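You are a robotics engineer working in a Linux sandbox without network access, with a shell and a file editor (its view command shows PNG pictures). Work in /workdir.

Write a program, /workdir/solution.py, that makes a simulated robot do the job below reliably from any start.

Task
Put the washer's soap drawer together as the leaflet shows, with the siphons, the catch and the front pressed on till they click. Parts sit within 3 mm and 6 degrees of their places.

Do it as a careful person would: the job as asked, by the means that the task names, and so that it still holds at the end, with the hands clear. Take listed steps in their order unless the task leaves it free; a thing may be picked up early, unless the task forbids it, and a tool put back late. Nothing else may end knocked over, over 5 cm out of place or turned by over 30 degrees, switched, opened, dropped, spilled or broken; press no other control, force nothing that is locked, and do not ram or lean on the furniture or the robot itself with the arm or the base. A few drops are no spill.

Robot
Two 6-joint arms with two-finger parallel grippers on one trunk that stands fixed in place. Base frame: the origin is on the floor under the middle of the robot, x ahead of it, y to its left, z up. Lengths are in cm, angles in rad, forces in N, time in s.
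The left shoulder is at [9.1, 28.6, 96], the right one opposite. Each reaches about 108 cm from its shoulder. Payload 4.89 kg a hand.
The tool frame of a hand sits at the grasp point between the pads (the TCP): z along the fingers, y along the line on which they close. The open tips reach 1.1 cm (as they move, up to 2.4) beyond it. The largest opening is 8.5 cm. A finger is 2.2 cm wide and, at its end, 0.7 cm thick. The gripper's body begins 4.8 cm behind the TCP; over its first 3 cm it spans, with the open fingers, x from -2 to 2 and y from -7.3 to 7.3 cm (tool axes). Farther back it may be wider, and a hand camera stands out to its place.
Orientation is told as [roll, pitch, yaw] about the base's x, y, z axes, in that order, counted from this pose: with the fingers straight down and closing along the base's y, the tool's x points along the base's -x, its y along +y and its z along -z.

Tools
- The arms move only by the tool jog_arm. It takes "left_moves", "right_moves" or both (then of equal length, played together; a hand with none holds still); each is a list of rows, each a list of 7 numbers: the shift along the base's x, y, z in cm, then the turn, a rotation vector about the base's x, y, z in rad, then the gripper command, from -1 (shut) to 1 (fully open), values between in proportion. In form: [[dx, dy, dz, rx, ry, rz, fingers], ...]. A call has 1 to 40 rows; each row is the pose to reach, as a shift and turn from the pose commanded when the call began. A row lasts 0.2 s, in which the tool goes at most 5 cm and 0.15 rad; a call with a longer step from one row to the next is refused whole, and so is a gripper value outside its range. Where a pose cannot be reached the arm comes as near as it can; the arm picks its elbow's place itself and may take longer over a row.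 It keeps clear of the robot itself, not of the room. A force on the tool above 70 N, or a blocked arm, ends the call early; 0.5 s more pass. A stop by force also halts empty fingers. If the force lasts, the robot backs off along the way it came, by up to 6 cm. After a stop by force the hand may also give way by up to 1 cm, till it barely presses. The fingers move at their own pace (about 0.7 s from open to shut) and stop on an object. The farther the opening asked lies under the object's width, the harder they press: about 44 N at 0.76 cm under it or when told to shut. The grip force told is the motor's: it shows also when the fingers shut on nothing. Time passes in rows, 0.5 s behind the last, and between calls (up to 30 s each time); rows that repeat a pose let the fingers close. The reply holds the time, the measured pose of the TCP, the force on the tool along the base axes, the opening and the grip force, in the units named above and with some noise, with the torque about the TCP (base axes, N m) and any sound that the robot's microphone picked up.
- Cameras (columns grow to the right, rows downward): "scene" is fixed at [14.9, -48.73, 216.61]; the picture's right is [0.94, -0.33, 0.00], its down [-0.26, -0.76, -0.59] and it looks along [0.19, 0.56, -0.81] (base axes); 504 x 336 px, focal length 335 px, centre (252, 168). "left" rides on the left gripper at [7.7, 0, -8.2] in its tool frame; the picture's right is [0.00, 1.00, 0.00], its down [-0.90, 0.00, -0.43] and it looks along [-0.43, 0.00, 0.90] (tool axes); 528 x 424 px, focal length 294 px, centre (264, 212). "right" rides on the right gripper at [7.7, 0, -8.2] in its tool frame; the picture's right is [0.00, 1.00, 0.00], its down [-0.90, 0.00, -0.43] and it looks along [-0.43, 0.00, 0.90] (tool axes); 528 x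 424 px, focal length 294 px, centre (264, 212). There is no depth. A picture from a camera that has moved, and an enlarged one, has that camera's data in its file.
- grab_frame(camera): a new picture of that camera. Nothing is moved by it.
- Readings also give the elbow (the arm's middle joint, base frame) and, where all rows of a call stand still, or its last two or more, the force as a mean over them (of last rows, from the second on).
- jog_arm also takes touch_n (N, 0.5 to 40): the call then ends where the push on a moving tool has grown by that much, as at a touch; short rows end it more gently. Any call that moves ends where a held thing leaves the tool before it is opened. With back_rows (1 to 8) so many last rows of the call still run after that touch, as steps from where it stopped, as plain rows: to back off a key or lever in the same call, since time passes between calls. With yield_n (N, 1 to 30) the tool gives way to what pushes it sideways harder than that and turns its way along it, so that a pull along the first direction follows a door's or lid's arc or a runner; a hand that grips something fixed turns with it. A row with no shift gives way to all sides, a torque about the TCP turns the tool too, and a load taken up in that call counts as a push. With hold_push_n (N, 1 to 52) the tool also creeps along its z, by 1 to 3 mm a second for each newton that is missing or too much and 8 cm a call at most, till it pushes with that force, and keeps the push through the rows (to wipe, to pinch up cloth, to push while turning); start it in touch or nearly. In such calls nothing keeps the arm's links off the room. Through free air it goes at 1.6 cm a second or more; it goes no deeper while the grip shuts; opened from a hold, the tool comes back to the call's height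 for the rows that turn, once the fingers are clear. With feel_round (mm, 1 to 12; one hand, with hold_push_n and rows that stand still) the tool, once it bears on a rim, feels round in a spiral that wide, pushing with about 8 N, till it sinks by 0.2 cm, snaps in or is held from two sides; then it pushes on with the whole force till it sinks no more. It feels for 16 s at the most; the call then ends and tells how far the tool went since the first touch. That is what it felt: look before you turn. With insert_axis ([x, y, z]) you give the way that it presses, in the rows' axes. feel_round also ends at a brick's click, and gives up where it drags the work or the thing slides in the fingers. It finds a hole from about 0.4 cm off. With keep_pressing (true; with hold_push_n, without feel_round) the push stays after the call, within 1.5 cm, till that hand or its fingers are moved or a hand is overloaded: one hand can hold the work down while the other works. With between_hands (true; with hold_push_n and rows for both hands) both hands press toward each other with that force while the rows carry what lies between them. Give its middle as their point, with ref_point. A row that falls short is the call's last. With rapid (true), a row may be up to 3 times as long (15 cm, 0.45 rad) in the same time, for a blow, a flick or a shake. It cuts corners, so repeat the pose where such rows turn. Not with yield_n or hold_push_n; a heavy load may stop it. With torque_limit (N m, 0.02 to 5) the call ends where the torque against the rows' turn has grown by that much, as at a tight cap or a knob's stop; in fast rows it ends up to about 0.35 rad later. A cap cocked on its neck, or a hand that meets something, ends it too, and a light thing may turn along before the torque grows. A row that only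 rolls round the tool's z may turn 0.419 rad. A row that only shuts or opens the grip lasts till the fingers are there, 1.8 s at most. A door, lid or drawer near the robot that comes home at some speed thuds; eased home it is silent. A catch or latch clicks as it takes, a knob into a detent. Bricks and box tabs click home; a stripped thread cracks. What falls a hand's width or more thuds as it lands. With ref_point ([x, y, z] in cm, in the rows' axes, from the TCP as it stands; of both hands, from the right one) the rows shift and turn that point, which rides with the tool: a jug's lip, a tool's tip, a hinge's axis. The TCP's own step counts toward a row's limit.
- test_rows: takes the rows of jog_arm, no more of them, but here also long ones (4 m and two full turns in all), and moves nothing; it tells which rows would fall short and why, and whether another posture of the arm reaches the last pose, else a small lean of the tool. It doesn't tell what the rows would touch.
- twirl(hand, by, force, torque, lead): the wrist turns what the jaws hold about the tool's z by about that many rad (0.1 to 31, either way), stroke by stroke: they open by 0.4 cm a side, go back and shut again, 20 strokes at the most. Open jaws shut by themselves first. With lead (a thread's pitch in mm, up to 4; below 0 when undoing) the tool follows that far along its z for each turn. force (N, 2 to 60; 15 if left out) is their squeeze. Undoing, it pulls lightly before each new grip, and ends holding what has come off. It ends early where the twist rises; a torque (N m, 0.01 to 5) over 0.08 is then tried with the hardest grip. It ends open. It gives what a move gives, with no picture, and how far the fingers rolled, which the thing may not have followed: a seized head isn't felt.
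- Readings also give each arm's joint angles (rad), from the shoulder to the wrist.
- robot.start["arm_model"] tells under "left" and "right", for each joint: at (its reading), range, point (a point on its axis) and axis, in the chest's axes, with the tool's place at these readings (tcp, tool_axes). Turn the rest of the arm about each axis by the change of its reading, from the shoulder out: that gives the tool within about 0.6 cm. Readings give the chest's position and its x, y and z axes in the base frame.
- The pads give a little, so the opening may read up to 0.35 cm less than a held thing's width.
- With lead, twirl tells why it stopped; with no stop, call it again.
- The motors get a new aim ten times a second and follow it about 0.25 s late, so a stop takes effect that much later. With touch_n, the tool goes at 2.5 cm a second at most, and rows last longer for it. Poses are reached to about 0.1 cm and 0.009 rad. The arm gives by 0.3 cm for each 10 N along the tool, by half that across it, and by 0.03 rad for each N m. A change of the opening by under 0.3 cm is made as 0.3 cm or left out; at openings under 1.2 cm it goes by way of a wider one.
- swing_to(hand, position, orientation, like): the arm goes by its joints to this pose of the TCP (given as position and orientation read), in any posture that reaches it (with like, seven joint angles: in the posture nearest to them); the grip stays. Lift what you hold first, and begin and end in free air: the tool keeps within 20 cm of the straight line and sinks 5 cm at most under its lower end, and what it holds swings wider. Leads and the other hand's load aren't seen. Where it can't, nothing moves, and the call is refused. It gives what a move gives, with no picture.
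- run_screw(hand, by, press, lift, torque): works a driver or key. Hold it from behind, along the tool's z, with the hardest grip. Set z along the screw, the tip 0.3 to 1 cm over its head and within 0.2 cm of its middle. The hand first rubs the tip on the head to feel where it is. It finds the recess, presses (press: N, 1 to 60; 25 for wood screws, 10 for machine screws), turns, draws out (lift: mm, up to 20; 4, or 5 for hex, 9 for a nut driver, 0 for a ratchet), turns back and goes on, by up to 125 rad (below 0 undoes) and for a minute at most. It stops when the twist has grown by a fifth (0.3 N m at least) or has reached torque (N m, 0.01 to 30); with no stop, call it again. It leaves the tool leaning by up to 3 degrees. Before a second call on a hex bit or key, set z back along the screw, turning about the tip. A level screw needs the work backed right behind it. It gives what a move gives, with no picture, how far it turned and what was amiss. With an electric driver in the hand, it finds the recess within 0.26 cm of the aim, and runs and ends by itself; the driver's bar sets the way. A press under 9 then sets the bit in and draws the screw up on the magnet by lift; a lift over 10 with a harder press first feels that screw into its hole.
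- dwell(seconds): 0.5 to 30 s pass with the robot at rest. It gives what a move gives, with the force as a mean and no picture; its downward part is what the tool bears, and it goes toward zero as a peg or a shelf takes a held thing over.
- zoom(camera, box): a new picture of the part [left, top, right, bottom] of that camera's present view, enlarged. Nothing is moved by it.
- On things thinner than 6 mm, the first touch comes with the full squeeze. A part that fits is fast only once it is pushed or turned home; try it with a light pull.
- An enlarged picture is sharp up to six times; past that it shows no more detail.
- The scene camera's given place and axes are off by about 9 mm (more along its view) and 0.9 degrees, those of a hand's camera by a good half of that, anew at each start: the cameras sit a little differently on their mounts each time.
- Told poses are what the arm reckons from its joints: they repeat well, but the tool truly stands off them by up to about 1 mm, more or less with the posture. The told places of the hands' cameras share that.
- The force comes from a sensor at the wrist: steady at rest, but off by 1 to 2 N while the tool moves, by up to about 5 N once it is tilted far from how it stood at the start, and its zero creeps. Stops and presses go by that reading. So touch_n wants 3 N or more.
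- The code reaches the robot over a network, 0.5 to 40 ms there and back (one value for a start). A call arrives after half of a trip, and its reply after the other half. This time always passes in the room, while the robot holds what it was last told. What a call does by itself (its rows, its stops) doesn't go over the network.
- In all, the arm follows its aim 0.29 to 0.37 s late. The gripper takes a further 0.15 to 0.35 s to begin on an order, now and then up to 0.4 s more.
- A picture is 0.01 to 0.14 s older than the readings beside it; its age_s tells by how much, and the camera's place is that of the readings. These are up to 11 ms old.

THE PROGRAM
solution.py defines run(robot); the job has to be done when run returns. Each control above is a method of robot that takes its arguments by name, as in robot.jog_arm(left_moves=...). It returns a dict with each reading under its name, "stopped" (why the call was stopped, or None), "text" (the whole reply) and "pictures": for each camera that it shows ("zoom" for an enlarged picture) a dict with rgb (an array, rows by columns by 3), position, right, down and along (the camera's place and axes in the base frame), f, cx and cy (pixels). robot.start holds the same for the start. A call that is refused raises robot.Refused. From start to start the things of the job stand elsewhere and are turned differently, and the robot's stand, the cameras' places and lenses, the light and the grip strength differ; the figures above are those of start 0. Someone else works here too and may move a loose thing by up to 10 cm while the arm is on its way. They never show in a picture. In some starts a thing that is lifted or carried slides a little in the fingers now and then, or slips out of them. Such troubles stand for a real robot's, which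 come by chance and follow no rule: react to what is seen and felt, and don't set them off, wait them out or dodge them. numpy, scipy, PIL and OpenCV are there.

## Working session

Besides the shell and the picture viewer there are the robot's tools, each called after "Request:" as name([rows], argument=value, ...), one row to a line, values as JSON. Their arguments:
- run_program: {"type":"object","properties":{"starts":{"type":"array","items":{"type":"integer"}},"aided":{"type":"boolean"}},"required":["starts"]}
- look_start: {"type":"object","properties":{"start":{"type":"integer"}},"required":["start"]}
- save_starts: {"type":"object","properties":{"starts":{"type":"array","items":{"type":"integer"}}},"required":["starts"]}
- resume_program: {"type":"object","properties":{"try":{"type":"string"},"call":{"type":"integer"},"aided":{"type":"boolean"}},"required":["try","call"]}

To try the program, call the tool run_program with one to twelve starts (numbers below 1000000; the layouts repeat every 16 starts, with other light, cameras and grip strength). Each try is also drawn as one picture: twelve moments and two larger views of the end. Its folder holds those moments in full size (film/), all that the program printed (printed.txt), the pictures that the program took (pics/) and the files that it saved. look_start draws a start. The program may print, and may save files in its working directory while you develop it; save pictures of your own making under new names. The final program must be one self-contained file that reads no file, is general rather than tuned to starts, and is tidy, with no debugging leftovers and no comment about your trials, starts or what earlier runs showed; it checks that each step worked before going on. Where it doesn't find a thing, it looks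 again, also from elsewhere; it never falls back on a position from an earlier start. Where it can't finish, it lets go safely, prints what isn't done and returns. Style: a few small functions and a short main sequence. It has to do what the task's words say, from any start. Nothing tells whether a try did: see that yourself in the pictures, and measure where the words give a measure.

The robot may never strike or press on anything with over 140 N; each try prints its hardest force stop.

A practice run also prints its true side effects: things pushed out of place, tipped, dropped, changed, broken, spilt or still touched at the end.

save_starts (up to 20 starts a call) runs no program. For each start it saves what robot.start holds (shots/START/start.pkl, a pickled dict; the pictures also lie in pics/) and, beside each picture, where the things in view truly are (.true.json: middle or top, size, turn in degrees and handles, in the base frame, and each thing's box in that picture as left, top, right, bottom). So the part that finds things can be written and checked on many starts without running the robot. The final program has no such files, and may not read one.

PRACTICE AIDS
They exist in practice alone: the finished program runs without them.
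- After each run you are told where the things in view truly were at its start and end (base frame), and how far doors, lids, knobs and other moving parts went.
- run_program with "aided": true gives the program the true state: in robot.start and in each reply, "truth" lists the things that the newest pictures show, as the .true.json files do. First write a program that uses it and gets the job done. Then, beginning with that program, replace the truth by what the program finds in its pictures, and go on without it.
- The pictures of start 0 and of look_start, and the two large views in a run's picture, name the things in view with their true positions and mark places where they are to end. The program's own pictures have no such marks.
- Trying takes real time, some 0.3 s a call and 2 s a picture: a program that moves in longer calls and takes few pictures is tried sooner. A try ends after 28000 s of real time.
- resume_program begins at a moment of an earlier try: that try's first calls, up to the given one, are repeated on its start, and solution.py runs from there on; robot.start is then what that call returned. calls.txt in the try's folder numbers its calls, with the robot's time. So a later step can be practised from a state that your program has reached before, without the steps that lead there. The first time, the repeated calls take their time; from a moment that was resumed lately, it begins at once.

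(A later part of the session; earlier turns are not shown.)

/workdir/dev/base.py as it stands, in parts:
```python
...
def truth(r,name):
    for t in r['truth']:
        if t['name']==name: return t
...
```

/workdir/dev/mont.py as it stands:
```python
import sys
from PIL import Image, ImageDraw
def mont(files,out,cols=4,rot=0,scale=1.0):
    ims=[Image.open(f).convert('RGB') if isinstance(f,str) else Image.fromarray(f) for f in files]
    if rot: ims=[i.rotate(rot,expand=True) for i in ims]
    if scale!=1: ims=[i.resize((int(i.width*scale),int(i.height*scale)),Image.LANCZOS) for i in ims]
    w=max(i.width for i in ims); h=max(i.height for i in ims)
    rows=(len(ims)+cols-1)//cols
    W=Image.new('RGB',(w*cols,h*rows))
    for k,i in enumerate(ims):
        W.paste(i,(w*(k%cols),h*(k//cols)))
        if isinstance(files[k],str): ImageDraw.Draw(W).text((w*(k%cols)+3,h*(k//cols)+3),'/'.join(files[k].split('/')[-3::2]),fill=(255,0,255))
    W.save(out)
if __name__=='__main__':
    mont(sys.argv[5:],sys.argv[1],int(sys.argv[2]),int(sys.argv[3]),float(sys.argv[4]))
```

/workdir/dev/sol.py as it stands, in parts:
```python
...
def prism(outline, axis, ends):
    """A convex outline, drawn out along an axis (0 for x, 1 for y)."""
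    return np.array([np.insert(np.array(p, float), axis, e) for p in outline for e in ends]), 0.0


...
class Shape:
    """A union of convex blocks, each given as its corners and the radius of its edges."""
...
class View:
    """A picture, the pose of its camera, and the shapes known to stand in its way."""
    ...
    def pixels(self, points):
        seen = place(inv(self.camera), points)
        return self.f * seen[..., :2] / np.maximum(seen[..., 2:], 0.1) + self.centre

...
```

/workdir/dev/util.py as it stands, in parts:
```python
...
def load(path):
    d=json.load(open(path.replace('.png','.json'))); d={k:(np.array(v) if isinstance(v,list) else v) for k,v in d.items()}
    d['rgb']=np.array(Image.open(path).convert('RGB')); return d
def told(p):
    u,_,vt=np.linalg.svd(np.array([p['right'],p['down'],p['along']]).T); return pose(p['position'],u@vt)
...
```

```bash
cd /workdir; cat dev/util.py; cat dev/quick.py
```

```text
import sys,json,pickle,glob,time,subprocess
subprocess.run('cat /workdir/dev/[a-h]_*.py > /workdir/dev/sol.py',shell=True)
sys.path.insert(0,'/workdir/dev')
from sol import *
import sol
from mont import mont
from PIL import Image
np.set_printoptions(precision=3,suppress=True,linewidth=170)
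def load(path):
    d=json.load(open(path.replace('.png','.json'))); d={k:(np.array(v) if isinstance(v,list) else v) for k,v in d.items()}
    d['rgb']=np.array(Image.open(path).convert('RGB')); return d
def told(p):
    u,_,vt=np.linalg.svd(np.array([p['right'],p['down'],p['along']]).T); return pose(p['position'],u@vt)
def toolof(r,side): return pose(r[side+'_position'],Rotation.from_euler('xyz',r[side+'_orientation']).as_matrix()@np.diag([-1.,1,-1]))
def draw(view,items,k=1):
    im=cv2.resize(view.rgb.clip(0,255).astype('u1'),None,fx=k,fy=k,interpolation=cv2.INTER_CUBIC)
    for thing,where in items:
        pts,_,_=thing.shape.edges(place(inv(where),view.eye),where[2,:3],bool(thing.colour)); P=place(where,pts)
        for (u,v),s in zip(view.pixels(P),view.shows(P)):
            if abs(u)<2000 and abs(v)<2000: cv2.circle(im,(int(((u+.5)*k-.5)*16),int(((v+.5)*k-.5)*16)),12,(255,0,255) if s else (255,255,0),-1,cv2.LINE_AA,4)
    return im
NAMES=dict(zip(['green siphon','blue siphon','teal baffle','orange gate','softener grille','release catch','drawer front','dispenser drawer tub'],PARTS+[TUB]))
def tpose(t):
    th=NAMES[t['name']]; R=pose(turn=Z*np.radians(t['yaw']))
    m=np.array([.4,0,2.52]) if th is TUB else th.shape.middle
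    return pose(t['centre'])@R@pose(-m)
NOM=pose([7.7,0,-8.2],np.array([[0,1,0],[-.903,0,-.43],[-.43,0,.903]]).T); _u,_,_vt=np.linalg.svd(NOM[:3,:3]); NOM[:3,:3]=_u@_vt
def calib(pics,mount=NOM):
    v=View(pics[0],mount)
    fits=[refine(FINGERS,pose(o),[v],[1,1,1,.01,.01,.01],(.4,.3,.2,.1)) for o in product((-.55,0,.55),repeat=3)]
    w,sc=max(fits,key=lambda f:f[1]); n=sum(norm(f[0][:3,3]-w[:3,3])<.1 for f in fits)
    w,sc=refine(FINGERS,w,[View(p,mount) for p in pics[-2:]],[1,1,1,.02,.02,.02],(.15,.1,.06,.04,.03))
    return inv(w)@mount,sc,n
def calib(pics,mount=NOM):
    v=View(pics[0],mount)
    fits=[refine(FINGERS,pose(o),[v],[1,1,1,.02,.02,.02],(.4,.3,.2,.1)) for o in product((-.9,-.3,.3,.9),repeat=3)]
    w,sc=max(fits,key=lambda f:f[1]); n=sum(norm(f[0][:3,3]-w[:3,3])<.1 for f in fits)
    w,sc=refine(FINGERS,w,[v],[1,1,1,.02,.02,.02],(.15,.1,.06,.04,.03))
    return inv(w)@mount,sc,n
def dataset():
    import os
    if not os.path.exists('/tmp/ds.pkl'):
        D=[]
        for d in sorted(glob.glob('/workdir/runs/00[67]_start*')):
            T=pickle.load(open(d+'/truth.pkl','rb')); P={int(f.split('/')[-1][:3]):load(f) for f in glob.glob(d+'/pics/0*.png') if '000_' not in f}
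            corr={}
            for side,k in(('left',3),('right',4)):
                m,sc,n=calib([P[k]]); corr[side]=inv(NOM)@m
                if sc<.85: print('calib',d,side,sc)
            D.append((d.split('_')[-1],T,P,corr))
        pickle.dump(D,open('/tmp/ds.pkl','wb'))
    for name,T,P,corr in pickle.load(open('/tmp/ds.pkl','rb')):
        def V(k,P=P,corr=corr):
            side='left' if k in(3,5,6,7,8,12) else 'right'
            return View(P[k],told(P[k])@corr[side],[(gripper_shape(8.5),told(P[k])@inv(NOM))])
        yield name,T,V
import numpy as np, pickle
from scipy.spatial.transform import Rotation as Rot
DOWN = np.diag([-1.0, 1.0, -1.0])
def rz(a): return Rot.from_rotvec([0,0,a]).as_matrix()
LOG=open('log.txt','w')
class Arm:
    def __init__(s, robot, side):
        s.robot, s.side, s.g = robot, side, 1.0
        s.note(robot.start)
    def note(s,r):
        s.r=r; s.p=np.array(r[s.side+'_position'],float); s.R=Rot.from_euler('xyz',r[s.side+'_orientation']).as_matrix()
    def move(s,p=None,R=None,g=None,step=4.0,tag='',n=None,still=False,**kw):
        d=np.zeros(3) if p is None else np.array(p,float)-s.p
        rv=np.zeros(3) if R is None else Rot.from_matrix(R@s.R.T).as_rotvec()
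        if g is not None: s.g=g
        n=n or max(1,int(np.ceil(max(np.linalg.norm(d)/step,np.linalg.norm(rv)/.13))))
        rows=[[*map(float,d*k/n),*map(float,rv*k/n),float(s.g)] for k in range(1,n+1)]
        r=s.robot.jog_arm(**{s.side+'_moves':rows},**kw); s.note(r)
        first=[l for l in r['text'].split('\n') if not l.startswith(('left_','right_','chest','time','left j','right j'))]
        print(s.side[0],tag,r['time'],s.p,'F',r[s.side+'_ft_force'],'T',r[s.side+'_torque'],'w',r[s.side+'_grip_width'],r[s.side+'_grip_force'],(r['stopped'] or '')[:70],[l for l in first if not l.startswith('stopped')],{k:r[k] for k in r if 'sound' in k or 'heard' in k},file=LOG,flush=True)
        return r
def cmd(w): return float(np.clip(w/4.26-1,-1,1))
def wrap(a,c,period):
    return (a-c+period/2)%period-period/2+c
def run(robot):
    L,Rt=Arm(robot,'left'),Arm(robot,'right')
    T={t['name']:t for t in robot.start['truth']}
    def refresh():
        r=robot.grab_frame(camera='scene')
        for t in r['truth']: T[t['name']]=t
    def tub():
        t=T['dispenser drawer tub']; a=np.radians(t['yaw']); return np.array([*t['centre'][:2],74.])-rz(a)@[.4,0,0],a
    # name, arm, grasp point in part xy (from bbox centre), tip height above part bottom, width, tool yaw in part, target xy in tub, seat z
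    plan=[('green siphon',L,(0,0),3.4,1.9,None,(-7,4.8),.4),('blue siphon',L,(0,0),3.4,1.6,None,(-2.5,0),.4),
          ('teal baffle',L,(0,0),4.7,2.8,0,(2,4.8),.4),('orange gate',L,(0,0),4.7,2.8,0,(-3,-4.8),.4),
          ('softener grille',Rt,(0,0),1.0,1.2,np.pi,(8.7,0),3.5),('release catch',Rt,(-1.28,0),.3,1.9,np.pi,(-9.7,0),3.7),
          ('drawer front',Rt,(-.48,0),5.2,2.15,np.pi/2,(12+1.55-.475+.1,0),0)]
    for name,A,off,tipz,w,ty,tgt,seat in plan:
        B=Rt if A is L else L
        B.move([50,45 if B is L else -45,105],np.eye(3))
        refresh()
        t=T[name]; a=np.radians(t['yaw']); print(name,t,file=LOG)
        c=np.array([*t['centre'][:2],74.4])+rz(a)@[*off,0]
        tip=1.1+np.sqrt(5.75**2-(w/2-.55)**2)-4.4
        yaw=0 if ty is None else a+ty
        if name=='drawer front': yaw=wrap(yaw,-1.57,np.pi)
        else: yaw=wrap(yaw,0,2*np.pi)
        A.move([c[0],c[1],100],np.eye(3),g=cmd(w+2.5),tag='go')
        A.move(c+[0,0,14],rz(yaw),tag='over')
        robot.grab_frame(camera=A.side); refresh(); print(T[name],file=LOG)
        def rel(tag,cam=None):
            r=robot.grab_frame(camera=cam or A.side)
            for q in r['truth']:
                T[q['name']]=q
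            q=[q for q in r['truth'] if q['name']==name]
            if q: print('REL',name,tag,np.round(A.R.T@(np.array(q[0]['centre'])-A.p),1),q[0]['centre'],round(q[0]['yaw']-np.degrees(np.arctan2(A.R[1,0],A.R[0,0]))),q[0]['tilt'],'tub',T['dispenser drawer tub']['centre'],file=LOG)
            else: print('REL',name,tag,'unseen',file=LOG)
        rel('h14')
        for h in (12,10,8.5):
            A.move(c+[0,0,max(h,tipz+tip+3)],rz(yaw),tag='near'); rel('h%d'%h)
        t=T[name]; a=np.radians(t['yaw']); c=np.array([*t['centre'][:2],74.4])+rz(a)@[*off,0]
        yaw=0 if ty is None else a+ty
        yaw=wrap(yaw,-1.57,np.pi) if name=='drawer front' else wrap(yaw,0,2*np.pi)
        A.move(c+[0,0,max(8.5,tipz+tip+3)],rz(yaw),tag='near')
        A.move(c+[0,0,tipz+tip+3],rz(yaw),tag='near')
        A.move(c+[0,0,tipz+tip],rz(yaw),step=1,tag='down',touch_n=8)
        A.move(g=-1,tag='shut')
        rel('shut')
        A.move(A.p+[0,0,4],step=2,tag='lift'); rel('lift4')
        A.move(A.p+[0,0,8],step=2,tag='lift'); rel('lift12'); refresh()
        o,b=tub()
        yaw2=0 if ty is None else wrap(yaw+(b-a),0,2*np.pi)
        d=o+rz(b)@[*tgt,0]
        A.move(d+[0,0,14+tipz+tip],rz(yaw2),tag='carry'); rel('carry')
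        A.move(d+[0,0,5.6+tipz+tip],rz(yaw2),tag='hover')
        A.move(d+[0,0,5.6+tipz+tip],rz(yaw2),tag='hover')
        rel('hover'); robot.zoom(camera=A.side,box=[176,170,352,311])
        if A.r[A.side+'_grip_width']<.5:
            refresh(); print('LOST',T[name],file=LOG); A.move(A.p+[0,0,10]); continue
        print('goal z',74+seat+tipz+tip,file=LOG)
        A.move(d+[0,0,seat+tipz+tip-.5],step=.3,tag='insert',touch_n=6)
        rel('in')
        for f in ((8,16,24,32,40,50) if name.split()[1] in('siphon','catch','front') else (5,)):
            r=A.move(n=5,tag='press%d'%f,hold_push_n=f)
            if 'heard' in r['text']: break
        robot.grab_frame(camera=A.side)
        A.move(A.p+[0,0,1.2],step=.2,tag='relax',n=1) if 0 else None
        A.move(g=cmd(w+.8),tag='open')
        A.move(A.p+[0,0,12],step=2,tag='up')
        robot.grab_frame(camera=A.side); refresh(); print(T[name],T['dispenser drawer tub'],file=LOG)
    Rt.move([50,-45,105],np.eye(3))
    o,b=tub(); w=o+rz(b)@[-11.85,-4.8,0]
    L.move(w+[0,0,20],rz(b+np.pi/2),g=cmd(3)); L.move(w+[0,0,5.7],rz(b+np.pi/2),touch_n=8,tag='wall'); L.move(g=-1,tag='wall'); L.move(L.p+[-12,0,0],step=1,tag='drag'); L.move(g=cmd(3),tag='wall'); L.move(L.p+[0,0,15]); robot.grab_frame(camera='left')
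```

```bash
cd /workdir; cat dev/t9.py; cat dev/t5.py; cat dev/mont.py; cat runs/011_start17/log.txt | cut -c1-220 | head -120
```

```text
from util import *
from scipy.optimize import minimize
st=pickle.load(open('shots/1/start.pkl','rb'))
T1={t['name']:t for f in glob.glob('shots/1/pics/*.true.json') for t in json.load(open(f))['things']}
m,sc,n=calib([st['pictures']['right']]); corr=inv(NOM)@m
def V1(f): p=load(f'runs/{f}_zoom.png'); return View(p,told(p)@corr,[(gripper_shape(8.5),told(p)@inv(NOM))])
DS=list(dataset())
def cost(th,data):
    tot=[]
    for v,w0 in data:
        w,sc=refine(th,w0,[v],[1,1,1,.005,.005,.1],(.2,.1,.06))
        pts,ac,fa=th.shape.edges(place(inv(w),v.eye),w[2,:3],bool(th.colour)); ok=v.shows(place(w,pts))
        mi,we=trace(v,place(w,pts[ok]),ac[ok]@w[:3,:3].T,fa[ok],th.colour,.15)
        tot.append(np.average(np.minimum(abs(mi),.12),weights=we))
    return np.mean(tot)
def catch(p):
    h0,h1,r,xn,xb=p
    return Shape([box((xb,-0.13),(-0.95,0.95),(0,1.6)),(prism([(-0.2,r),(xn-r,r),(xn-r,h1-r),(-0.2,h0-r)],1,(-0.95+r,0.95-r))[0],r)])
def front(p):
    r,z0,z1,x,zs,rr=p
    return Shape([box((-.7,0.6),(-8.5,8.5),(0,6.8),rr),box((-1.55,-.6),(-8.5,8.5),(zs,6.8),rr),*both(box((-1.55,-.6),(3.55,8.5),(0,6.8),rr)),box((0,x),(-4.5,4.5),(z0,z1),r)],spacing=.2)
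for name,mk,p0,k,files in(('release catch',catch,[1.42,.65,.06,2.43,-2.43],10,['005_start1/pics/085','005_start1/pics/090','005_start1/pics/096']),('drawer front',front,[.3,2.55,3.75,1.57,4.95,.05],11,['004_start1/pics/%03d'%i for i in(4,9,14,18,23)])):
    th=NAMES[name]
    data=[(V1(f),tpose(T1[name])) for f in files]+[(V(k),tpose(T[name])) for d,T,V in DS[1:7]]
    data=[(v,refine(th,w,[v],[1,1,1,.005,.005,.1])[0]) for v,w in data]
    p=np.array(p0); best=cost(th._replace(shape=mk(p)),data); print(name,'start',round(best,4))
    for step in(.1,.05,.02):
        for i in range(len(p)):
            for s in(step,-step):
                while True:
                    q=p.copy(); q[i]+=s
                    try: c=cost(th._replace(shape=mk(q)),data) if q.min()>=0 or name[0]=='r' and q[2]>=0 else 9
                    except Exception: c=9
                    if c<best-1e-5: best,p=c,q
                    else: break
    print(p,round(best,4))
from util import *
ALL=[np.array(u,float) for u in product((-1,0,1),repeat=3) if any(u)]
SIX=[u for u in ALL if abs(u).sum()==1]
full=len(sys.argv)>1
for d in sorted(glob.glob('runs/00[67]_start*')):
    T=pickle.load(open(d+'/truth.pkl','rb')); P={int(f[-12:][-12:].split('/')[-1][:3]) if 0 else int(f.split('/')[-1][:3]):load(f) for f in glob.glob(d+'/pics/0*.png') if '000_' not in f}
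    corr={}
    for side,k in(('left',3),('right',4)):
        m,sc,n=calib([P[k]]); corr[side]=inv(NOM)@m
        if sc<.85: print('calib',side,sc)
    def V(k,side): return View(P[k],told(P[k])@corr[side],[(gripper_shape(8.5),told(P[k])@inv(NOM))])
    line=d[9:]+' '
    for name,side,k0,k in [('green siphon','left',5,5),('blue siphon','left',6,6),('teal baffle','left',7,7),('orange gate','left',8,8),('softener grille','right',9,9),('release catch','right',10,10),('drawer front','right',4,11),('dispenser drawer tub','left',3,12),('dispenser drawer tub','right',4,13)]:
        th=NAMES[name]; t0=time.time(); tr=tpose(T[name])
        ups=[Z] if th is TUB or not full else ALL if th.colour else SIX
        G=guesses(th,V(k0,side),ups,74. if th is TUB else 74.3,8 if full else 4); v=V(k,side)
        F=sorted([refine(th,g,[v],[1,1,1,.1,.1,.1]) for g in G],key=lambda f:-f[1]); w,sc=F[0]
        e=norm(place(w,th.shape.middle)-place(tr,th.shape.middle)); tilt=np.arccos(w[2,2]); dy=(yaw_of(w)-yaw_of(tr)+np.pi)%(2*np.pi)-np.pi
        if 'siphon' in name: dy=0
        sym=th.shape in(PLATE,GRILLE)
        if sym: dy=(dy+np.pi/2)%np.pi-np.pi/2
        other=[f[1] for f in F if gap(f[0],w)[1]>.3 and not('siphon' in name and f[0][2,2]>.95) and not(sym and f[0][2,2]>.95 and abs(gap(f[0],w)[1]-np.pi)<.3)]
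        bad=e>.5 or tilt>.06 or abs(dy)>.06
        line+=f"{'*' if bad else ' '}{name.split()[-1][:2]} {sc:.2f}/{max(other,default=0):.2f} {e:.2f}"
        if bad: print('   BAD',name,round(e,2),round(tilt,2),round(dy,2),round(time.time()-t0,1)); Image.fromarray(draw(v,[(th,w)])).save(f'/tmp/bad_{d[9:]}_{k}.png')
    print(line)
import sys
from PIL import Image, ImageDraw
def mont(files,out,cols=4,rot=0,scale=1.0):
    ims=[Image.open(f).convert('RGB') if isinstance(f,str) else Image.fromarray(f) for f in files]
    if rot: ims=[i.rotate(rot,expand=True) for i in ims]
    if scale!=1: ims=[i.resize((int(i.width*scale),int(i.height*scale)),Image.LANCZOS) for i in ims]
    w=max(i.width for i in ims); h=max(i.height for i in ims)
    rows=(len(ims)+cols-1)//cols
    W=Image.new('RGB',(w*cols,h*rows))
    for k,i in enumerate(ims):
        W.paste(i,(w*(k%cols),h*(k//cols)))
        if isinstance(files[k],str): ImageDraw.Draw(W).text((w*(k%cols)+3,h*(k//cols)+3),'/'.join(files[k].split('/')[-3::2]),fill=(255,0,255))
    W.save(out)
if __name__=='__main__':
    mont(sys.argv[5:],sys.argv[1],int(sys.argv[2]),int(sys.argv[3]),float(sys.argv[4]))cat: runs/011_start17/log.txt: No such file or directory
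```

View /workdir/start0/pics/000_scene.png

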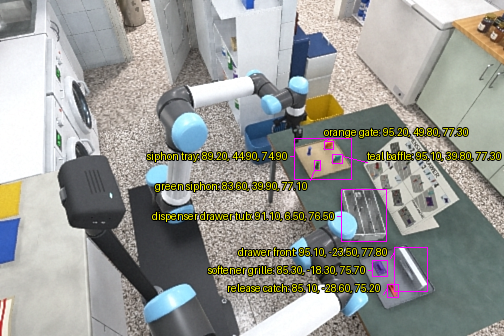

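View /workdir/start0/pics/000_right.png

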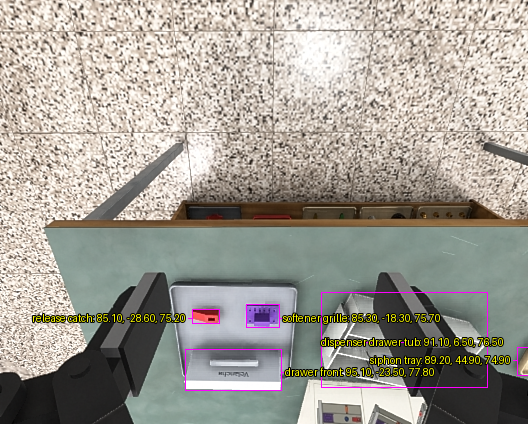

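```bash
cd /workdir; ls runs | tr '\n' ' '; d=$(ls -d runs/011_* | head -1); echo $d; ls $d $d/pics | head -30; grep -v REL $d/log.txt | cut -c1-200 | head -75
```

```text
002_start1 003_start1 004_start1 005_start1 006_start0 006_start17 006_start2 006_start3 006_start4 006_start5 006_start6 006_start7 007_start10 007_start11 007_start12 007_start13 007_start14 007_start15 007_start8 007_start9 008_start10 008_start12 008_start4 009_start3 010_start10 010_start12 010_start13 010_start3 010_start4 010_start6 011_start19 011_start20 011_start26 011_start28 011_start29 011_start35 011_start36 011_start42 011_start44 011_start45 011_start51 011_start52 runs/011_start19
runs/011_start19:
calls.txt
film
film.png
log.txt
pics
printed.txt
solution.py

runs/011_start19/pics:
000_left.json
000_left.png
000_right.json
000_right.png
000_scene.json
000_scene.png
002_scene.json
002_scene.png
005_left.json
005_left.png
006_scene.json
006_scene.png
007_left.json
007_left.png
009_left.json
009_left.png
011_left.json
011_left.png
013_left.json
013_left.png
r  2.5 [ 49.95 -44.99 104.99] F [0.0, -0.6, 0.5] T [0.07, 0.0, 0.01] w 8.53 0.0  [] {}
green siphon {'name': 'green siphon', 'centre': [67.7, 27.7, 77.1], 'size': [2.7, 2.7, 5.4], 'yaw': -65.0, 'tilt': 0, 'foot_top_z': [74.4, 79.8]}
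l go 3.8 [ 67.69  27.75 100.  ] F [0.4, -0.1, 0.7] T [0.0, 0.06, 0.0] w 4.4 0.1  [] {}
l over 5.1 [67.73 27.67 88.38] F [0.7, -1.0, 0.6] T [0.11, 0.1, 0.0] w 4.4 0.0  [] {}
{'name': 'green siphon', 'centre': [67.7, 27.7, 77.1], 'size': [2.7, 2.7, 5.4], 'yaw': -65.0, 'tilt': 0, 'foot_top_z': [74.4, 79.8]}
l near 6.0 [67.73 27.69 86.45] F [-0.3, 0.2, 0.3] T [-0.03, -0.03, 0.0] w 4.4 0.1  [] {}
l near 6.9 [67.6  27.69 84.36] F [0.1, -0.1, -0.6] T [0.0, 0.01, -0.01] w 4.4 0.1  [] {}
l near 7.8 [67.74 27.7  83.28] F [0.5, 0.0, 0.8] T [-0.01, 0.07, 0.01] w 4.4 0.0  [] {}
l near 8.7 [67.73 27.68 83.28] F [0.4, -0.1, 0.4] T [0.0, 0.06, 0.01] w 4.4 0.1  [] {}
l near 9.5 [67.74 27.7  83.16] F [0.4, 0.3, 0.2] T [-0.07, 0.07, 0.0] w 4.4 0.0  [] {}
l down 11.4 [67.67 27.74 80.29] F [0.3, -0.4, 0.6] T [0.05, 0.04, 0.01] w 4.4 0.0  [] {}
l shut 12.9 [67.67 27.74 80.29] F [0.3, -0.1, 0.8] T [0.01, 0.03, 0.02] w 1.89 38.0  [] {}
l lift 14.0 [67.63 27.73 84.24] F [0.0, 0.2, 0.0] T [-0.04, 0.0, -0.01] w 1.89 38.0  [] {}
l lift 15.5 [67.6  27.73 92.28] F [-0.1, 0.3, 0.0] T [-0.07, -0.01, 0.0] w 1.89 37.7  [] {}
l carry 17.4 [78.55  8.62 93.78] F [0.8, 0.1, 0.2] T [-0.04, 0.11, 0.02] w 1.89 37.9  [] {}
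l hover 18.7 [78.54  8.65 85.48] F [0.5, 0.2, 1.0] T [-0.03, 0.06, -0.01] w 1.89 37.7  [] {}
l hover 19.6 [78.59  8.72 85.41] F [0.0, -0.9, 0.3] T [0.12, -0.02, 0.0] w 1.89 38.0  [] {}
goal z 80.23607008325388
l insert 23.9 [78.46  8.66 80.41] F [1.1, -0.2, 1.9] T [-0.01, 0.11, 0.01] w 1.89 37.7 stopped in row 19 (left hand): the force on the tool changed by as muc [] {}
l press8 25.6 [78.51  8.63 80.4 ] F [0.2, 0.4, 6.8] T [-0.01, 0.13, 0.01] w 1.89 37.4  [] {}
l press16 27.3 [78.52  8.64 80.4 ] F [-3.7, 2.2, 16.1] T [-0.02, 0.21, 0.01] w 1.89 37.2  [] {}
l press24 29.0 [78.5   8.65 80.3 ] F [-5.6, 2.7, 23.8] T [0.03, 0.31, -0.02] w 1.89 38.1  ['heard: snap'] {'heard': 'snap'}
l open 31.1 [78.49  8.64 80.29] F [0.6, 0.3, 0.6] T [-0.04, 0.09, 0.02] w 2.76 0.1  [] {}
l up 33.0 [78.47  8.65 91.16] F [0.1, -0.4, 0.2] T [0.03, 0.02, -0.02] w 2.76 0.1  [] {}
{'name': 'green siphon', 'centre': [78.5, 8.6, 77.1], 'size': [2.7, 2.7, 5.4], 'yaw': -65.0, 'tilt': 0, 'foot_top_z': [74.4, 79.8]} {'name': 'dispenser drawer tub', 'centre': [76.4, 0.1, 76.5], 'size'
r  33.9 [ 49.97 -44.96 105.  ] F [-1.2, -0.6, 0.4] T [0.08, -0.19, 0.0] w 8.53 0.3  [] {}
blue siphon {'name': 'blue siphon', 'centre': [63.5, 36.8, 77.1], 'size': [2.4, 2.4, 5.4], 'yaw': -65.0, 'tilt': 0, 'foot_top_z': [74.4, 79.8]}
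l go 36.4 [63.49 36.82 99.94] F [0.2, 0.1, 0.1] T [-0.01, 0.01, 0.0] w 4.03 0.2  [] {}
l over 37.7 [63.51 36.79 88.42] F [0.2, 0.3, 0.2] T [-0.06, 0.03, 0.01] w 4.03 0.1  [] {}
{'name': 'blue siphon', 'centre': [63.5, 36.8, 77.1], 'size': [2.4, 2.4, 5.4], 'yaw': -65.0, 'tilt': 0, 'foot_top_z': [74.4, 79.8]}
l near 38.6 [63.52 36.79 86.4 ] F [0.2, -0.3, 0.3] T [0.02, 0.01, 0.0] w 4.03 0.1  [] {}
l near 39.5 [63.47 36.81 84.37] F [0.4, 0.1, 0.3] T [-0.03, 0.05, -0.01] w 4.03 0.0  [] {}
l near 40.4 [63.46 36.84 83.22] F [0.5, 0.3, 0.5] T [-0.05, 0.09, -0.01] w 4.03 0.0  [] {}
l near 41.3 [63.56 36.79 83.31] F [0.7, 0.1, 0.9] T [-0.05, 0.11, 0.01] w 4.03 0.1  [] {}
l near 42.2 [63.46 36.79 83.21] F [0.8, -0.1, 0.2] T [0.0, 0.11, -0.02] w 4.03 0.2  [] {}
l down 44.0 [63.5  36.74 80.22] F [0.3, 0.2, 0.2] T [-0.04, 0.07, 0.0] w 4.03 0.0  [] {}
l shut 45.5 [63.51 36.74 80.22] F [0.4, 0.1, 0.8] T [-0.04, 0.07, -0.01] w 1.61 37.7  [] {}
l lift 46.6 [63.49 36.76 84.18] F [0.1, 0.3, -0.7] T [-0.06, 0.02, 0.02] w 1.61 38.0  [] {}
l lift 48.1 [63.54 36.77 92.25] F [-0.2, -0.3, -0.3] T [0.04, -0.03, 0.0] w 1.61 37.9  [] {}
l carry 50.6 [75.45  2.79 93.79] F [0.2, 0.0, 0.1] T [-0.03, 0.04, -0.01] w 1.61 37.7  [] {}
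l hover 51.9 [75.4   2.92 85.45] F [0.6, 0.0, 0.1] T [0.0, 0.09, -0.01] w 1.61 37.5  [] {}
l hover 52.8 [75.51  2.79 85.46] F [0.7, -0.1, 0.7] T [-0.02, 0.11, -0.01] w 1.61 37.7  [] {}
goal z 80.24456264653804
l insert 57.4 [75.46  2.83 80.36] F [0.7, 0.1, 1.6] T [-0.06, 0.08, 0.02] w 1.61 37.9 stopped in row 20 (left hand): the force on the tool changed by as muc [] {}
l press8 59.0 [75.49  2.82 80.34] F [0.1, 0.8, 8.4] T [-0.1, 0.16, 0.02] w 1.61 37.9  [] {}
l press16 60.7 [75.49  2.82 80.33] F [-0.8, 1.2, 15.6] T [-0.06, 0.14, 0.02] w 1.61 37.8  [] {}
l press24 62.4 [75.5   2.82 80.31] F [-5.2, 2.9, 24.0] T [0.07, 0.25, 0.02] w 1.61 37.4  [] {}
l press32 64.1 [75.5   2.84 80.14] F [-7.1, 4.2, 30.3] T [0.07, 0.22, 0.05] w 1.61 37.9  ['heard: snap'] {'heard': 'snap'}
l open 66.2 [75.55  2.82 80.14] F [0.3, 0.3, 0.6] T [-0.05, 0.06, 0.0] w 2.36 0.0  [] {}
l up 68.1 [75.46  2.84 90.56] F [-0.1, 0.1, 0.2] T [-0.02, 0.0, -0.02] w 2.36 0.1  [] {}
{'name': 'blue siphon', 'centre': [75.5, 2.8, 77.1], 'size': [2.4, 2.4, 5.4], 'yaw': -65.0, 'tilt': 0, 'foot_top_z': [74.4, 79.8]} {'name': 'dispenser drawer tub', 'centre': [76.5, 0.0, 76.5], 'size':
r  69.0 [ 50.02 -44.99 105.  ] F [-0.4, -0.4, -0.4] T [0.05, -0.07, 0.02] w 8.53 0.0  [] {}
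teal baffle {'name': 'teal baffle', 'centre': [78.1, 32.5, 77.3], 'size': [1.2, 4.4, 5.8], 'yaw': -65.0, 'tilt': 0, 'foot_top_z': [74.4, 80.2]}
l go 71.3 [ 78.09  32.55 100.04] F [0.1, -0.5, 0.1] T [0.07, 0.02, -0.02] w 5.27 0.1  [] {}
l over 73.8 [78.13 32.48 88.37] F [0.1, -0.1, 0.7] T [0.03, 0.02, 0.01] w 5.27 0.0  [] {}
{'name': 'teal baffle', 'centre': [78.1, 32.5, 77.3], 'size': [1.2, 4.4, 5.8], 'yaw': -65.0, 'tilt': 0, 'foot_top_z': [74.4, 80.2]}
l near 74.7 [78.11 32.52 86.38] F [-0.1, -0.2, 0.7] T [0.01, -0.04, 0.0] w 5.27 0.1  [] {}
l near 75.6 [78.09 32.49 84.52] F [0.1, 0.5, 0.5] T [-0.06, 0.03, 0.0] w 5.27 0.0  [] {}
l near 76.5 [78.08 32.5  84.51] F [0.2, -0.1, 0.9] T [0.03, 0.03, 0.0] w 5.27 0.2  [] {}
l near 77.4 [78.08 32.5  84.51] F [0.3, -0.2, 0.5] T [0.03, 0.04, 0.01] w 5.27 0.1  [] {}
l near 78.2 [78.08 32.51 84.42] F [0.5, -0.2, 0.5] T [0.04, 0.07, -0.01] w 5.27 0.0  [] {}
l down 80.1 [78.17 32.45 81.52] F [-0.1, 0.3, 0.8] T [-0.06, -0.01, -0.02] w 5.27 0.0  [] {}
l shut 82.3 [78.17 32.44 81.52] F [-0.2, 0.3, 0.9] T [-0.04, -0.02, -0.01] w 2.79 37.3  [] {}
l lift 83.4 [78.14 32.47 85.49] F [0.2, -0.4, 0.5] T [0.02, 0.02, 0.0] w 2.79 38.1  [] {}
l lift 84.8 [78.16 32.42 93.53] F [-0.1, -0.1, 0.2] T [0.0, -0.01, 0.0] w 2.79 38.2  [] {}
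l carry 88.3 [81.62  0.12 95.09] F [0.1, 0.3, 0.1] T [-0.08, 0.02, -0.01] w 2.79 37.6  [] {}
l hover 89.7 [81.54  0.15 86.68] F [0.5, -0.6, 0.0] T [0.09, 0.09, 0.02] w 2.79 37.7  [] {}
l hover 90.6 [ 8.156e+01 -3.000e-02  8.665e+01] F [0.3, -0.2, 0.2] T [0.03, 0.05, 0.02] w 2.79 37.9  [] {}
goal z 81.48682688324519
l insert 95.2 [8.161e+01 3.000e-02 8.153e+01] F [0.5, 0.2, 1.4] T [-0.02, 0.07, -0.01] w 2.79 38.0 stopped in row 19 (left hand): the force on the tool changed by as muc [] {}
l press5 96.9 [8.161e+01 3.000e-02 8.153e+01] F [0.5, 0.2, 4.3] T [-0.02, 0.14, -0.02] w 2.79 38.2  [] {}
l open 98.2 [81.55  0.09 81.37] F [-0.3, 0.9, 3.5] T [0.04, 0.12, 0.0] w 3.6 0.6  [] {}
l up 101.0 [8.156e+01 5.000e-02 9.326e+01] F [0.3, 0.1, 0.1] T [0.01, 0.04, 0.0] w 3.56 0.2  [] {}
{'name': 'teal baffle', 'centre': [81.5, 0.0, 77.3], 'size': [1.2, 4.4, 5.8], 'yaw': -71.0, 'tilt': 1, 'foot_top_z': [74.4, 80.2]} {'name': 'dispenser drawer tub', 'centre': [76.5, 0.0, 76.5], 'size':
r  101.9 [ 50.02 -44.99 105.  ] F [-0.2, 0.0, 0.2] T [-0.01, -0.04, 0.01] w 8.53 0.2  [] {}
```

```bash
cd /workdir; python3 - <<'E'
import json,glob
import numpy as np
for s in range(16):
    T={t['name']:t for f in glob.glob(f'shots/{s}/pics/*.true.json') for t in json.load(open(f))['things']}
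    print(s,' | '.join(f"{k.split()[-1][:3]} {t['centre'][0]:.0f},{t['centre'][1]:.0f},{t['yaw']:.0f}" for k,t in sorted(T.items())))
print(T['siphon tray'], [t for k,t in T.items() if 'tray' in k or 'leaf' in k])
E
```

```text
0 sip 84,50,-91 | tub 91,6,-107 | fro 95,-24,179 | sip 84,40,-91 | gat 95,50,-91 | cat 85,-29,-91 | tra 89,45,-91 | gri 85,-18,-91 | baf 95,40,-91
1 sip 70,33,-117 | tub 80,-8,-83 | fro 79,-41,-178 | tra 74,-41,-88 | sip 66,24,-117 | gat 80,28,-117 | cat 69,-46,-88 | tra 73,26,-117 | gri 69,-36,-88 | baf 76,19,-117
2 sip 66,40,-97 | tub 78,4,-86 | fro 79,-28,-157 | tra 74,-30,-67 | sip 65,30,-97 | gat 78,38,-97 | cat 72,-37,-67 | tra 71,34,-97 | gri 68,-28,-67 | baf 77,29,-97
3 sip 64,37,-65 | tub 76,0,-71 | fro 80,-29,-179 | tra 75,-29,-89 | sip 68,28,-65 | gat 74,42,-65 | cat 70,-34,-89 | tra 71,35,-65 | gri 70,-24,-89 | baf 78,32,-65
4 sip 62,23,-77 | tub 74,-8,-87 | fro 74,-48,173 | tra 69,-48,-97 | sip 64,13,-77 | gat 74,26,-77 | cat 63,-52,-97 | tra 69,20,-77 | gri 64,-42,-97 | baf 76,16,-77
5 sip 76,40,-97 | tub 90,4,-71 | fro 90,-29,177 | sip 75,30,-97 | gat 88,39,-97 | cat 80,-33,-93 | tra 81,35,-97 | gri 80,-23,-93 | baf 87,29,-97
6 sip 72,45,-123 | tub 78,1,-106 | fro 80,-29,172 | tra 75,-28,-98 | sip 66,37,-123 | gat 82,39,-123 | cat 69,-33,-98 | tra 74,38,-123 | gri 70,-22,-98 | baf 76,31,-123
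7 sip 77,32,-75 | tub 86,-4,-94 | fro 90,-40,-170 | sip 80,22,-75 | gat 88,35,-75 | cat 81,-46,-80 | gri 79,-36,-80 | baf 91,25,-75
8 sip 72,42,-111 | tub 80,4,-76 | fro 78,-29,180 | tra 74,-29,-90 | sip 69,32,-111 | gat 83,38,-111 | cat 68,-34,-90 | tra 76,35,-111 | gri 69,-24,-90 | baf 79,28,-111
9 sip 72,38,-77 | tub 84,3,-101 | fro 83,-27,179 | tra 78,-27,-91 | sip 74,28,-77 | gat 83,41,-77 | cat 73,-32,-91 | tra 78,34,-77 | gri 73,-22,-91 | baf 85,31,-77
10 sip 63,45,-116 | tub 74,2,-103 | fro 74,-30,171 | tra 69,-29,-99 | sip 58,36,-116 | gat 73,40,-116 | cat 63,-33,-99 | tra 65,38,-116 | gri 65,-23,-99 | baf 69,31,-116
11 sip 69,30,-98 | tub 78,-9,-104 | fro 79,-46,-177 | tra 74,-46,-87 | sip 68,20,-98 | gat 80,29,-98 | cat 70,-52,-87 | tra 74,25,-98 | gri 69,-42,-87 | baf 79,19,-98
12 sip 69,36,-100 | tub 75,-7,-101 | fro 80,-39,-163 | tra 75,-41,-73 | sip 68,26,-100 | gat 81,34,-100 | cat 72,-47,-73 | tra 74,30,-100 | gri 69,-38,-73 | baf 79,24,-100
13 sip 66,47,-107 | tub 74,4,-109 | fro 75,-28,176 | tra 70,-28,-94 | sip 64,38,-107 | gat 77,44,-107 | cat 64,-33,-94 | tra 70,41,-107 | gri 65,-23,-94 | baf 74,34,-107
14 sip 82,37,-97 | tub 88,-1,-88 | fro 91,-35,167 | tra 86,-34,-103 | sip 80,28,-97 | gat 93,36,-97 | cat 80,-38,-103 | tra 86,32,-97 | gri 82,-28,-103 | baf 92,26,-97
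15 sip 73,36,-72 | tub 84,-4,-105 | fro 85,-32,-156 | sip 76,26,-72 | gat 84,40,-72 | cat 78,-41,-66 | tra 80,33,-72 | gri 74,-32,-66 | baf 87,30,-72
{'name': 'siphon tray', 'centre': [79.7, 32.9, 74.9], 'size': [22.0, 24.0, 1.8], 'yaw': -72.0, 'tilt': 0, 'foot_top_z': [74.0, 75.8], 'box': [199, 189, 358, 331]} [{'name': 'siphon tray', 'centre': [79.7, 32.9, 74.9], 'size': [22.0, 24.0, 1.8], 'yaw': -72.0, 'tilt': 0, 'foot_top_z': [74.0, 75.8], 'box': [199, 189, 358, 331]}]
```

```bash
cd /workdir; python3 dev/mont.py /tmp/m.png 3 0 1 runs/006_start0/pics/003_left.png runs/006_start0/pics/004_right.png runs/006_start3/pics/003_left.png runs/006_start3/pics/004_right.png runs/006_start4/pics/003_left.png runs/006_start4/pics/004_right.png; cat runs/006_start0/solution.py | head -60; cat runs/006_start0/calls.txt | head
```

```text
import numpy as np, cv2, pickle, os, sys
from scipy.spatial.transform import Rotation as Rot
DOWN = np.diag([-1.0, 1.0, -1.0])
def rpy(r,p,y): return Rot.from_euler('xyz',[r,p,y]).as_matrix()
class Arm:
    def __init__(s, robot, side):
        s.robot, s.side = robot, side
        st = robot.start
        s.p = np.array(st[side+'_position'], float)
        s.R = rpy(*st[side+'_orientation'])
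        s.g = 1.0
        s.last = st
    def rows(s, p, R, g, step=4.0, turn=0.13, n=None):
        d = np.array(p, float)-s.p
        rv = Rot.from_matrix(R@s.R.T).as_rotvec()
        n = n or max(1,int(np.ceil(max(np.linalg.norm(d)/step, np.linalg.norm(rv)/turn))))
        return [[*map(float,d*k/n), *map(float,rv*k/n), float(g)] for k in range(1,n+1)]
    def move(s, p=None, R=None, g=None, step=4.0, turn=0.13, **kw):
        p = s.p if p is None else np.array(p,float); R = s.R if R is None else R; g = s.g if g is None else g
        rows = s.rows(p,R,g,step,turn)
        r = s.robot.jog_arm(**{s.side+'_moves':rows}, **kw)
        s.p, s.R, s.g, s.last = p, R, g, r
        if r['stopped']:
            s.p = np.array(r[s.side+'_position'],float); s.R = rpy(*r[s.side+'_orientation'])
        return r
    def look_at(s, target, dist, yaw=0, pitch=0, roll=0):
        R = rpy(roll,pitch,0); R = rpy(0,0,yaw)@R
        T = R@DOWN
        along = T@np.array([-0.43,0,0.903])
        cam = np.array(target)-dist*along
        return s.move(cam - T@np.array([7.7,0,-8.2]), R)
def truth(r,name):
    for t in r['truth']:
        if t['name']==name: return t
def proj(pic,P):
    d=np.array(P)-pic['position']; z=d@pic['along']
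    return np.array([pic['cx']+pic['f']*(d@pic['right'])/z, pic['cy']+pic['f']*(d@pic['down'])/z])
def zoom_at(robot,cam,c,k):
    w,h=528/k,424/k
    x0=min(max(c[0]-w/2,0),528-w); y0=min(max(c[1]-h/2,0),424-h)
    return robot.zoom(camera=cam,box=[float(x0),float(y0),float(x0+w),float(y0+h)])
def run(robot):
    L, Rt = Arm(robot,'left'), Arm(robot,'right')
    T={t['name']:t for t in robot.start['truth']}
    L.move([60,22,110],rpy(0,-.2,0)); r=Rt.move([60,-22,110],rpy(0,-.2,0))
    pl=robot.grab_frame(camera='left'); pr=robot.grab_frame(camera='right')
    for r in (pl,pr): T.update({t['name']:t for t in r['truth']})
    pl=pl['pictures']['left']; pr=pr['pictures']['right']
    pickle.dump(T,open('truth.pkl','wb'))
    for n in ('green siphon','blue siphon','teal baffle','orange gate'): zoom_at(robot,'left',proj(pl,T[n]['centre']),6)
    for n in ('softener grille','release catch'): zoom_at(robot,'right',proj(pr,T[n]['centre']),6)
    zoom_at(robot,'right',proj(pr,T['drawer front']['centre']),3.5)
    for s,p in (('left',pl),('right',pr)): zoom_at(robot,s,proj(p,T['dispenser drawer tub']['centre']),3)
    c=np.array(T['drawer leaflet']['centre'])
    L.move([60,40,110]); Rt.move([c[0]-32,c[1],110],rpy(0,-.6,0))
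    p=robot.grab_frame(camera='right')['pictures']['right']
    zoom_at(robot,'right',proj(p,c),2.0)
1 1.9 s jog_arm
2 3.4 s jog_arm
3 3.5 s grab_frame
4 3.5 s grab_frame
5 3.5 s zoom
6 3.6 s zoom
7 3.6 s zoom
8 3.6 s zoom
9 3.7 s zoom
10 3.7 s zoom
```

View /tmp/m.png

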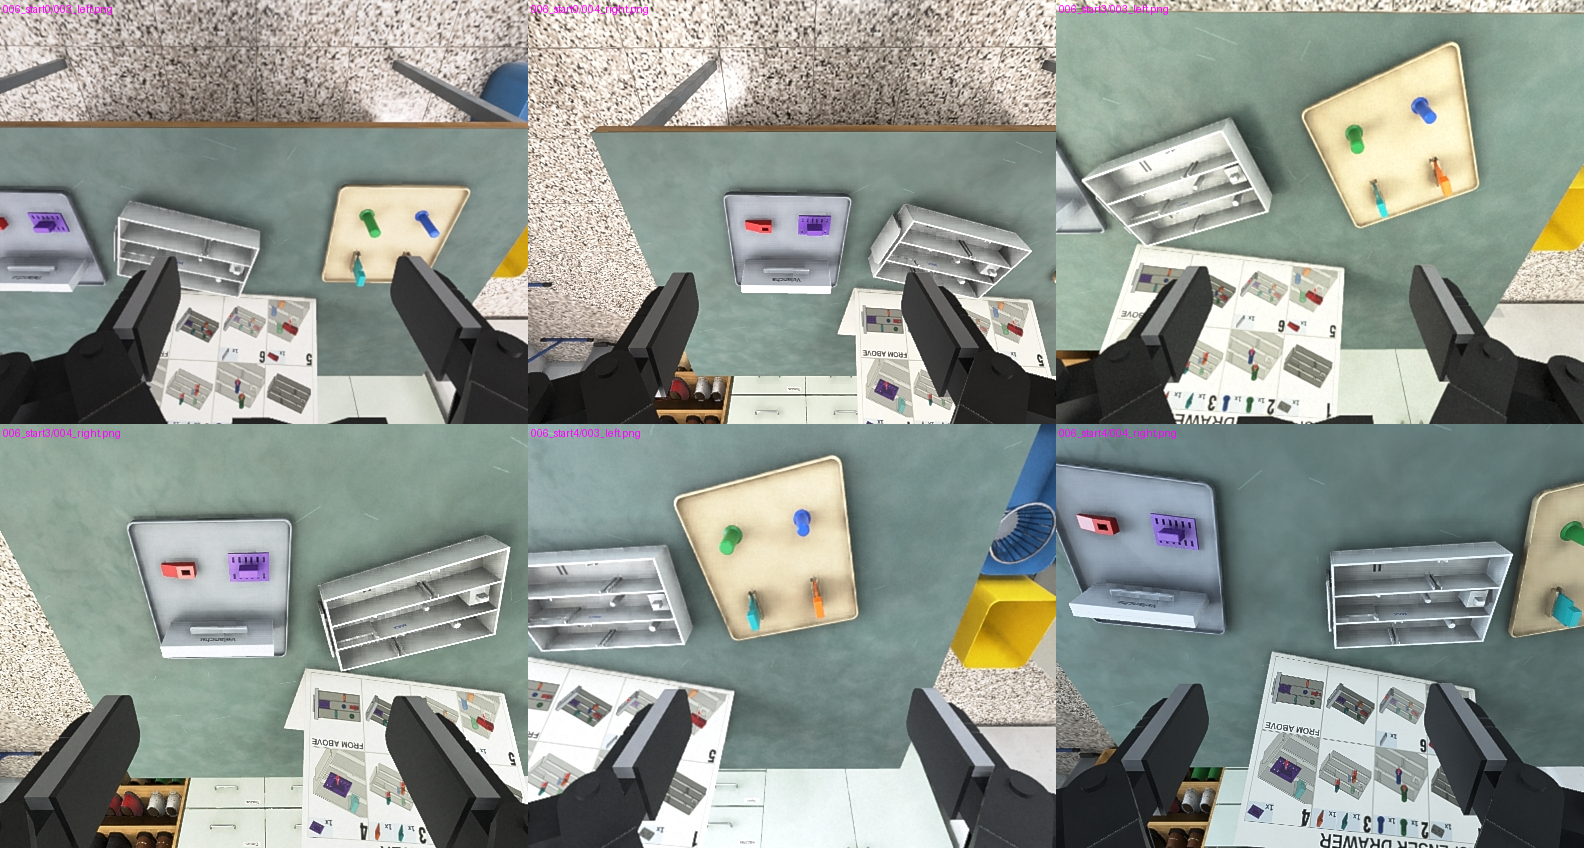

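```bash
cd /workdir; python3 - <<'E'
import json,glob,pickle
import numpy as np
for s in range(16):
    T={t['name']:t for f in glob.glob(f'shots/{s}/pics/*.true.json') for t in json.load(open(f))['things']}
    for d in glob.glob('runs/00[67]_start*'):
        if int(d.split('start')[1])%16==s: T.update(pickle.load(open(d+'/truth.pkl','rb')))
    l=T['drawer leaflet']; t=T['dispenser drawer tub']
    print(s,np.round(np.array(l['centre'])-[*t['centre'][:2],74],1),l['size'],l['yaw'],l['tilt'],l['foot_top_z'],[ (k[:6],np.round(np.array(q['centre'][:2])-t['centre'][:2],1).tolist()) for k,q in T.items() if 'tray' in k])
st=pickle.load(open('shots/1/start.pkl','rb')); print(st['arm_model']['left']); print([k for k in st])
print({k:(v if k!='rgb' else 0) for k,v in st['pictures']['left'].items()})
E
grep -h "left the tool" runs/011*/log.txt | cut -c1-250; ls runs/011_start19/film
```

```text
r lift 216.6 [ 75.14 -28.32  86.14] F [0.2, 0.6, -0.5] T [-0.11, 0.04, -0.01] w 0.0 34.3 stopped in row 2 (right hand): the held thing left the tool; the comma [] {}
r lift 207.8 [ 80.07 -39.23  93.96] F [-0.2, -0.4, 0.2] T [0.07, -0.04, -0.03] w 0.0 33.9 stopped in row 4 (right hand): the held thing left the tool; the comma [] {}
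00_0s.png
01_15s.png
02_44s.png
03_68s.png
04_80s.png
05_101s.png
06_132s.png
07_151s.png
08_166s.png
09_194s.png
10_233s.png
11_259s.pngTraceback (most recent call last):
  File "<stdin>", line 7, in <module>
KeyError: 'drawer leaflet'
```

```bash
cd /workdir; python3 - <<'E'
import json,glob,pickle
import numpy as np
for s in range(16):
    T={t['name']:t for f in glob.glob(f'shots/{s}/pics/*.true.json') for t in json.load(open(f))['things']}
    for d in glob.glob('runs/00[67]_start*'):
        if int(d.split('start')[1])%16==s: T.update(pickle.load(open(d+'/truth.pkl','rb')))
    t=T['dispenser drawer tub']
    if 'drawer leaflet' not in T: continue
    l=T['drawer leaflet']
    print(s,np.round(np.array(l['centre'])-[*t['centre'][:2],74],1),l['size'],l['yaw'],l['tilt'],l['foot_top_z'],[ (k[:6],np.round(np.array(q['centre'][:2])-t['centre'][:2],1).tolist()) for k,q in T.items() if 'tray' in k])
st=pickle.load(open('shots/1/start.pkl','rb')); print(st['arm_model']['left']); print([k for k in st])
print({k:(v if k!='rgb' else 0) for k,v in st['pictures']['left'].items()})
E
```

```text
{'at': [0.09913, 0.1199, 0.0, 1.57987, 1.69925, 1.57027, 0.09966], 'range': [[-2.96706, 2.96706], [-1.65806, 1.95477], [0.0, 0.0], [0.03491, 2.86234], [-1.15192, 4.76475], [-2.96706, 2.96706], [-3.05433, 3.05433]], 'point': [[6.0, 42.0, 0.0], [4.63, 28.27, 0.0], [4.63, 28.27, 0.0], [10.99, 40.8, 42.2], [49.67, 36.95, 37.15], [48.41, 24.31, 37.15], [58.36, 23.32, 27.15]], 'axis': [[0.0, 0.0, -1.0], [0.099, 0.9951, 0.0], [0.0, 0.0, 0.0], [0.099, 0.9951, 0.0], [-0.099, -0.9951, 0.0], [0.9951, -0.099, -0.0004], [0.0005, 0.0005, 1.0]], 'slides': [False, False, False, False, False, False, False], 'tcp': [58.35, 23.31, 12.95], 'tool_axes': [[-1.0, -0.0004, 0.0005], [-0.0004, 1.0, -0.0005], [-0.0005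, -0.0005, -1.0]]}
['stopped', 'text', 'time', 'left_position', 'left_orientation', 'left_ft_force', 'left_torque', 'left_grip_width', 'left_grip_force', 'left_joint angles', 'left_elbow', 'right_position', 'right_orientation', 'right_ft_force', 'right_torque', 'right_grip_width', 'right_grip_force', 'right_joint angles', 'right_elbow', 'chest position', 'chest axes', 'pictures', 'arm_model']
{'position': array([ 50.74,  23.4 , 117.14]), 'right': array([-9.e-04,  1.e+00,  4.e-04]), 'down': array([9.018e-01, 7.000e-04, 4.321e-01]), 'along': array([ 4.321e-01,  8.000e-04, -9.018e-01]), 'f': 293.9, 'cx': 264.0, 'cy': 212.0, 'age_s': 0.053, 'rgb': 0}
```

View /workdir/runs/011_start19/film/07_151s.png

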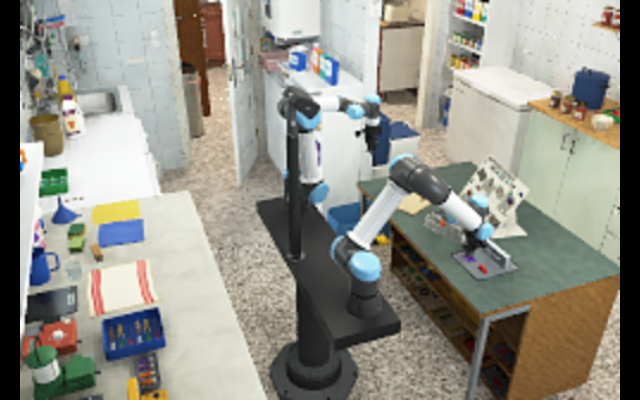

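```bash
cd /workdir; python3 - <<'E'
import json,glob,pickle
import numpy as np
N=set()
for f in glob.glob('shots/*/pics/*.true.json')+glob.glob('start0/pics/*.true.json'):
    N|={t['name'] for t in json.load(open(f))['things']}
for d in glob.glob('runs/00[67]_start*'): N|=set(pickle.load(open(d+'/truth.pkl','rb')))
print(N)
E
grep -rl -i leaflet runs/*/printed.txt runs/*/log.txt 2>/dev/null | head; ls runs/002_start1/pics | head -20; tail -5 runs/006_start0/printed.txt
```

```text
{'release catch', 'drawer front tray', 'dispenser drawer tub', 'blue siphon', 'green siphon', 'orange gate', 'siphon tray', 'teal baffle', 'drawer front', 'softener grille'}
runs/006_start0/printed.txt
runs/006_start17/printed.txt
runs/006_start2/printed.txt
runs/006_start3/printed.txt
runs/006_start4/printed.txt
runs/006_start5/printed.txt
runs/006_start6/printed.txt
runs/006_start7/printed.txt
000_left.json
000_left.png
000_right.json
000_right.png
000_scene.json
000_scene.png
002_right.json
002_right.png
003_zoom.json
003_zoom.png
004_zoom.json
004_zoom.png
006_right.json
006_right.png
  File "solution.py", line 54, in run
    c=np.array(T['drawer leaflet']['centre'])
               ~^^^^^^^^^^^^^^^^^^
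KeyError: 'drawer leaflet'
```

```bash
cd /workdir; cat > dev/u1.py <<'E'
from util import *
KEEP=Shape([prism([(12,0),(50,0),(50,28),(28,28)],1,(-22,22))],spacing=1.0)
ims=[]
for s in range(16):
    T={t['name']:t for f in glob.glob(f'shots/{s}/pics/*.true.json') for t in json.load(open(f))['things']}
    c=T['dispenser drawer tub']['centre']
    p=load(f'shots/{s}/pics/000_scene.png'); v=View(p,told(p))
    im=cv2.resize(p['rgb'],None,fx=2,fy=2,interpolation=cv2.INTER_CUBIC)
    px=v.pixels(KEEP.samples[:,:3]+[c[0],c[1],74])*2
    for u,w in px: cv2.circle(im,(int(u),int(w)),1,(255,0,0),-1)
    m=v.pixels(np.array([c[0]+15,c[1],80]))*2
    im=cv2.getRectSubPix(im,(380,330),tuple(map(float,m))); ims.append(im)
mont(ims,'/tmp/m.png',4)
E
python3 dev/u1.py
```

```text
(no output)
```

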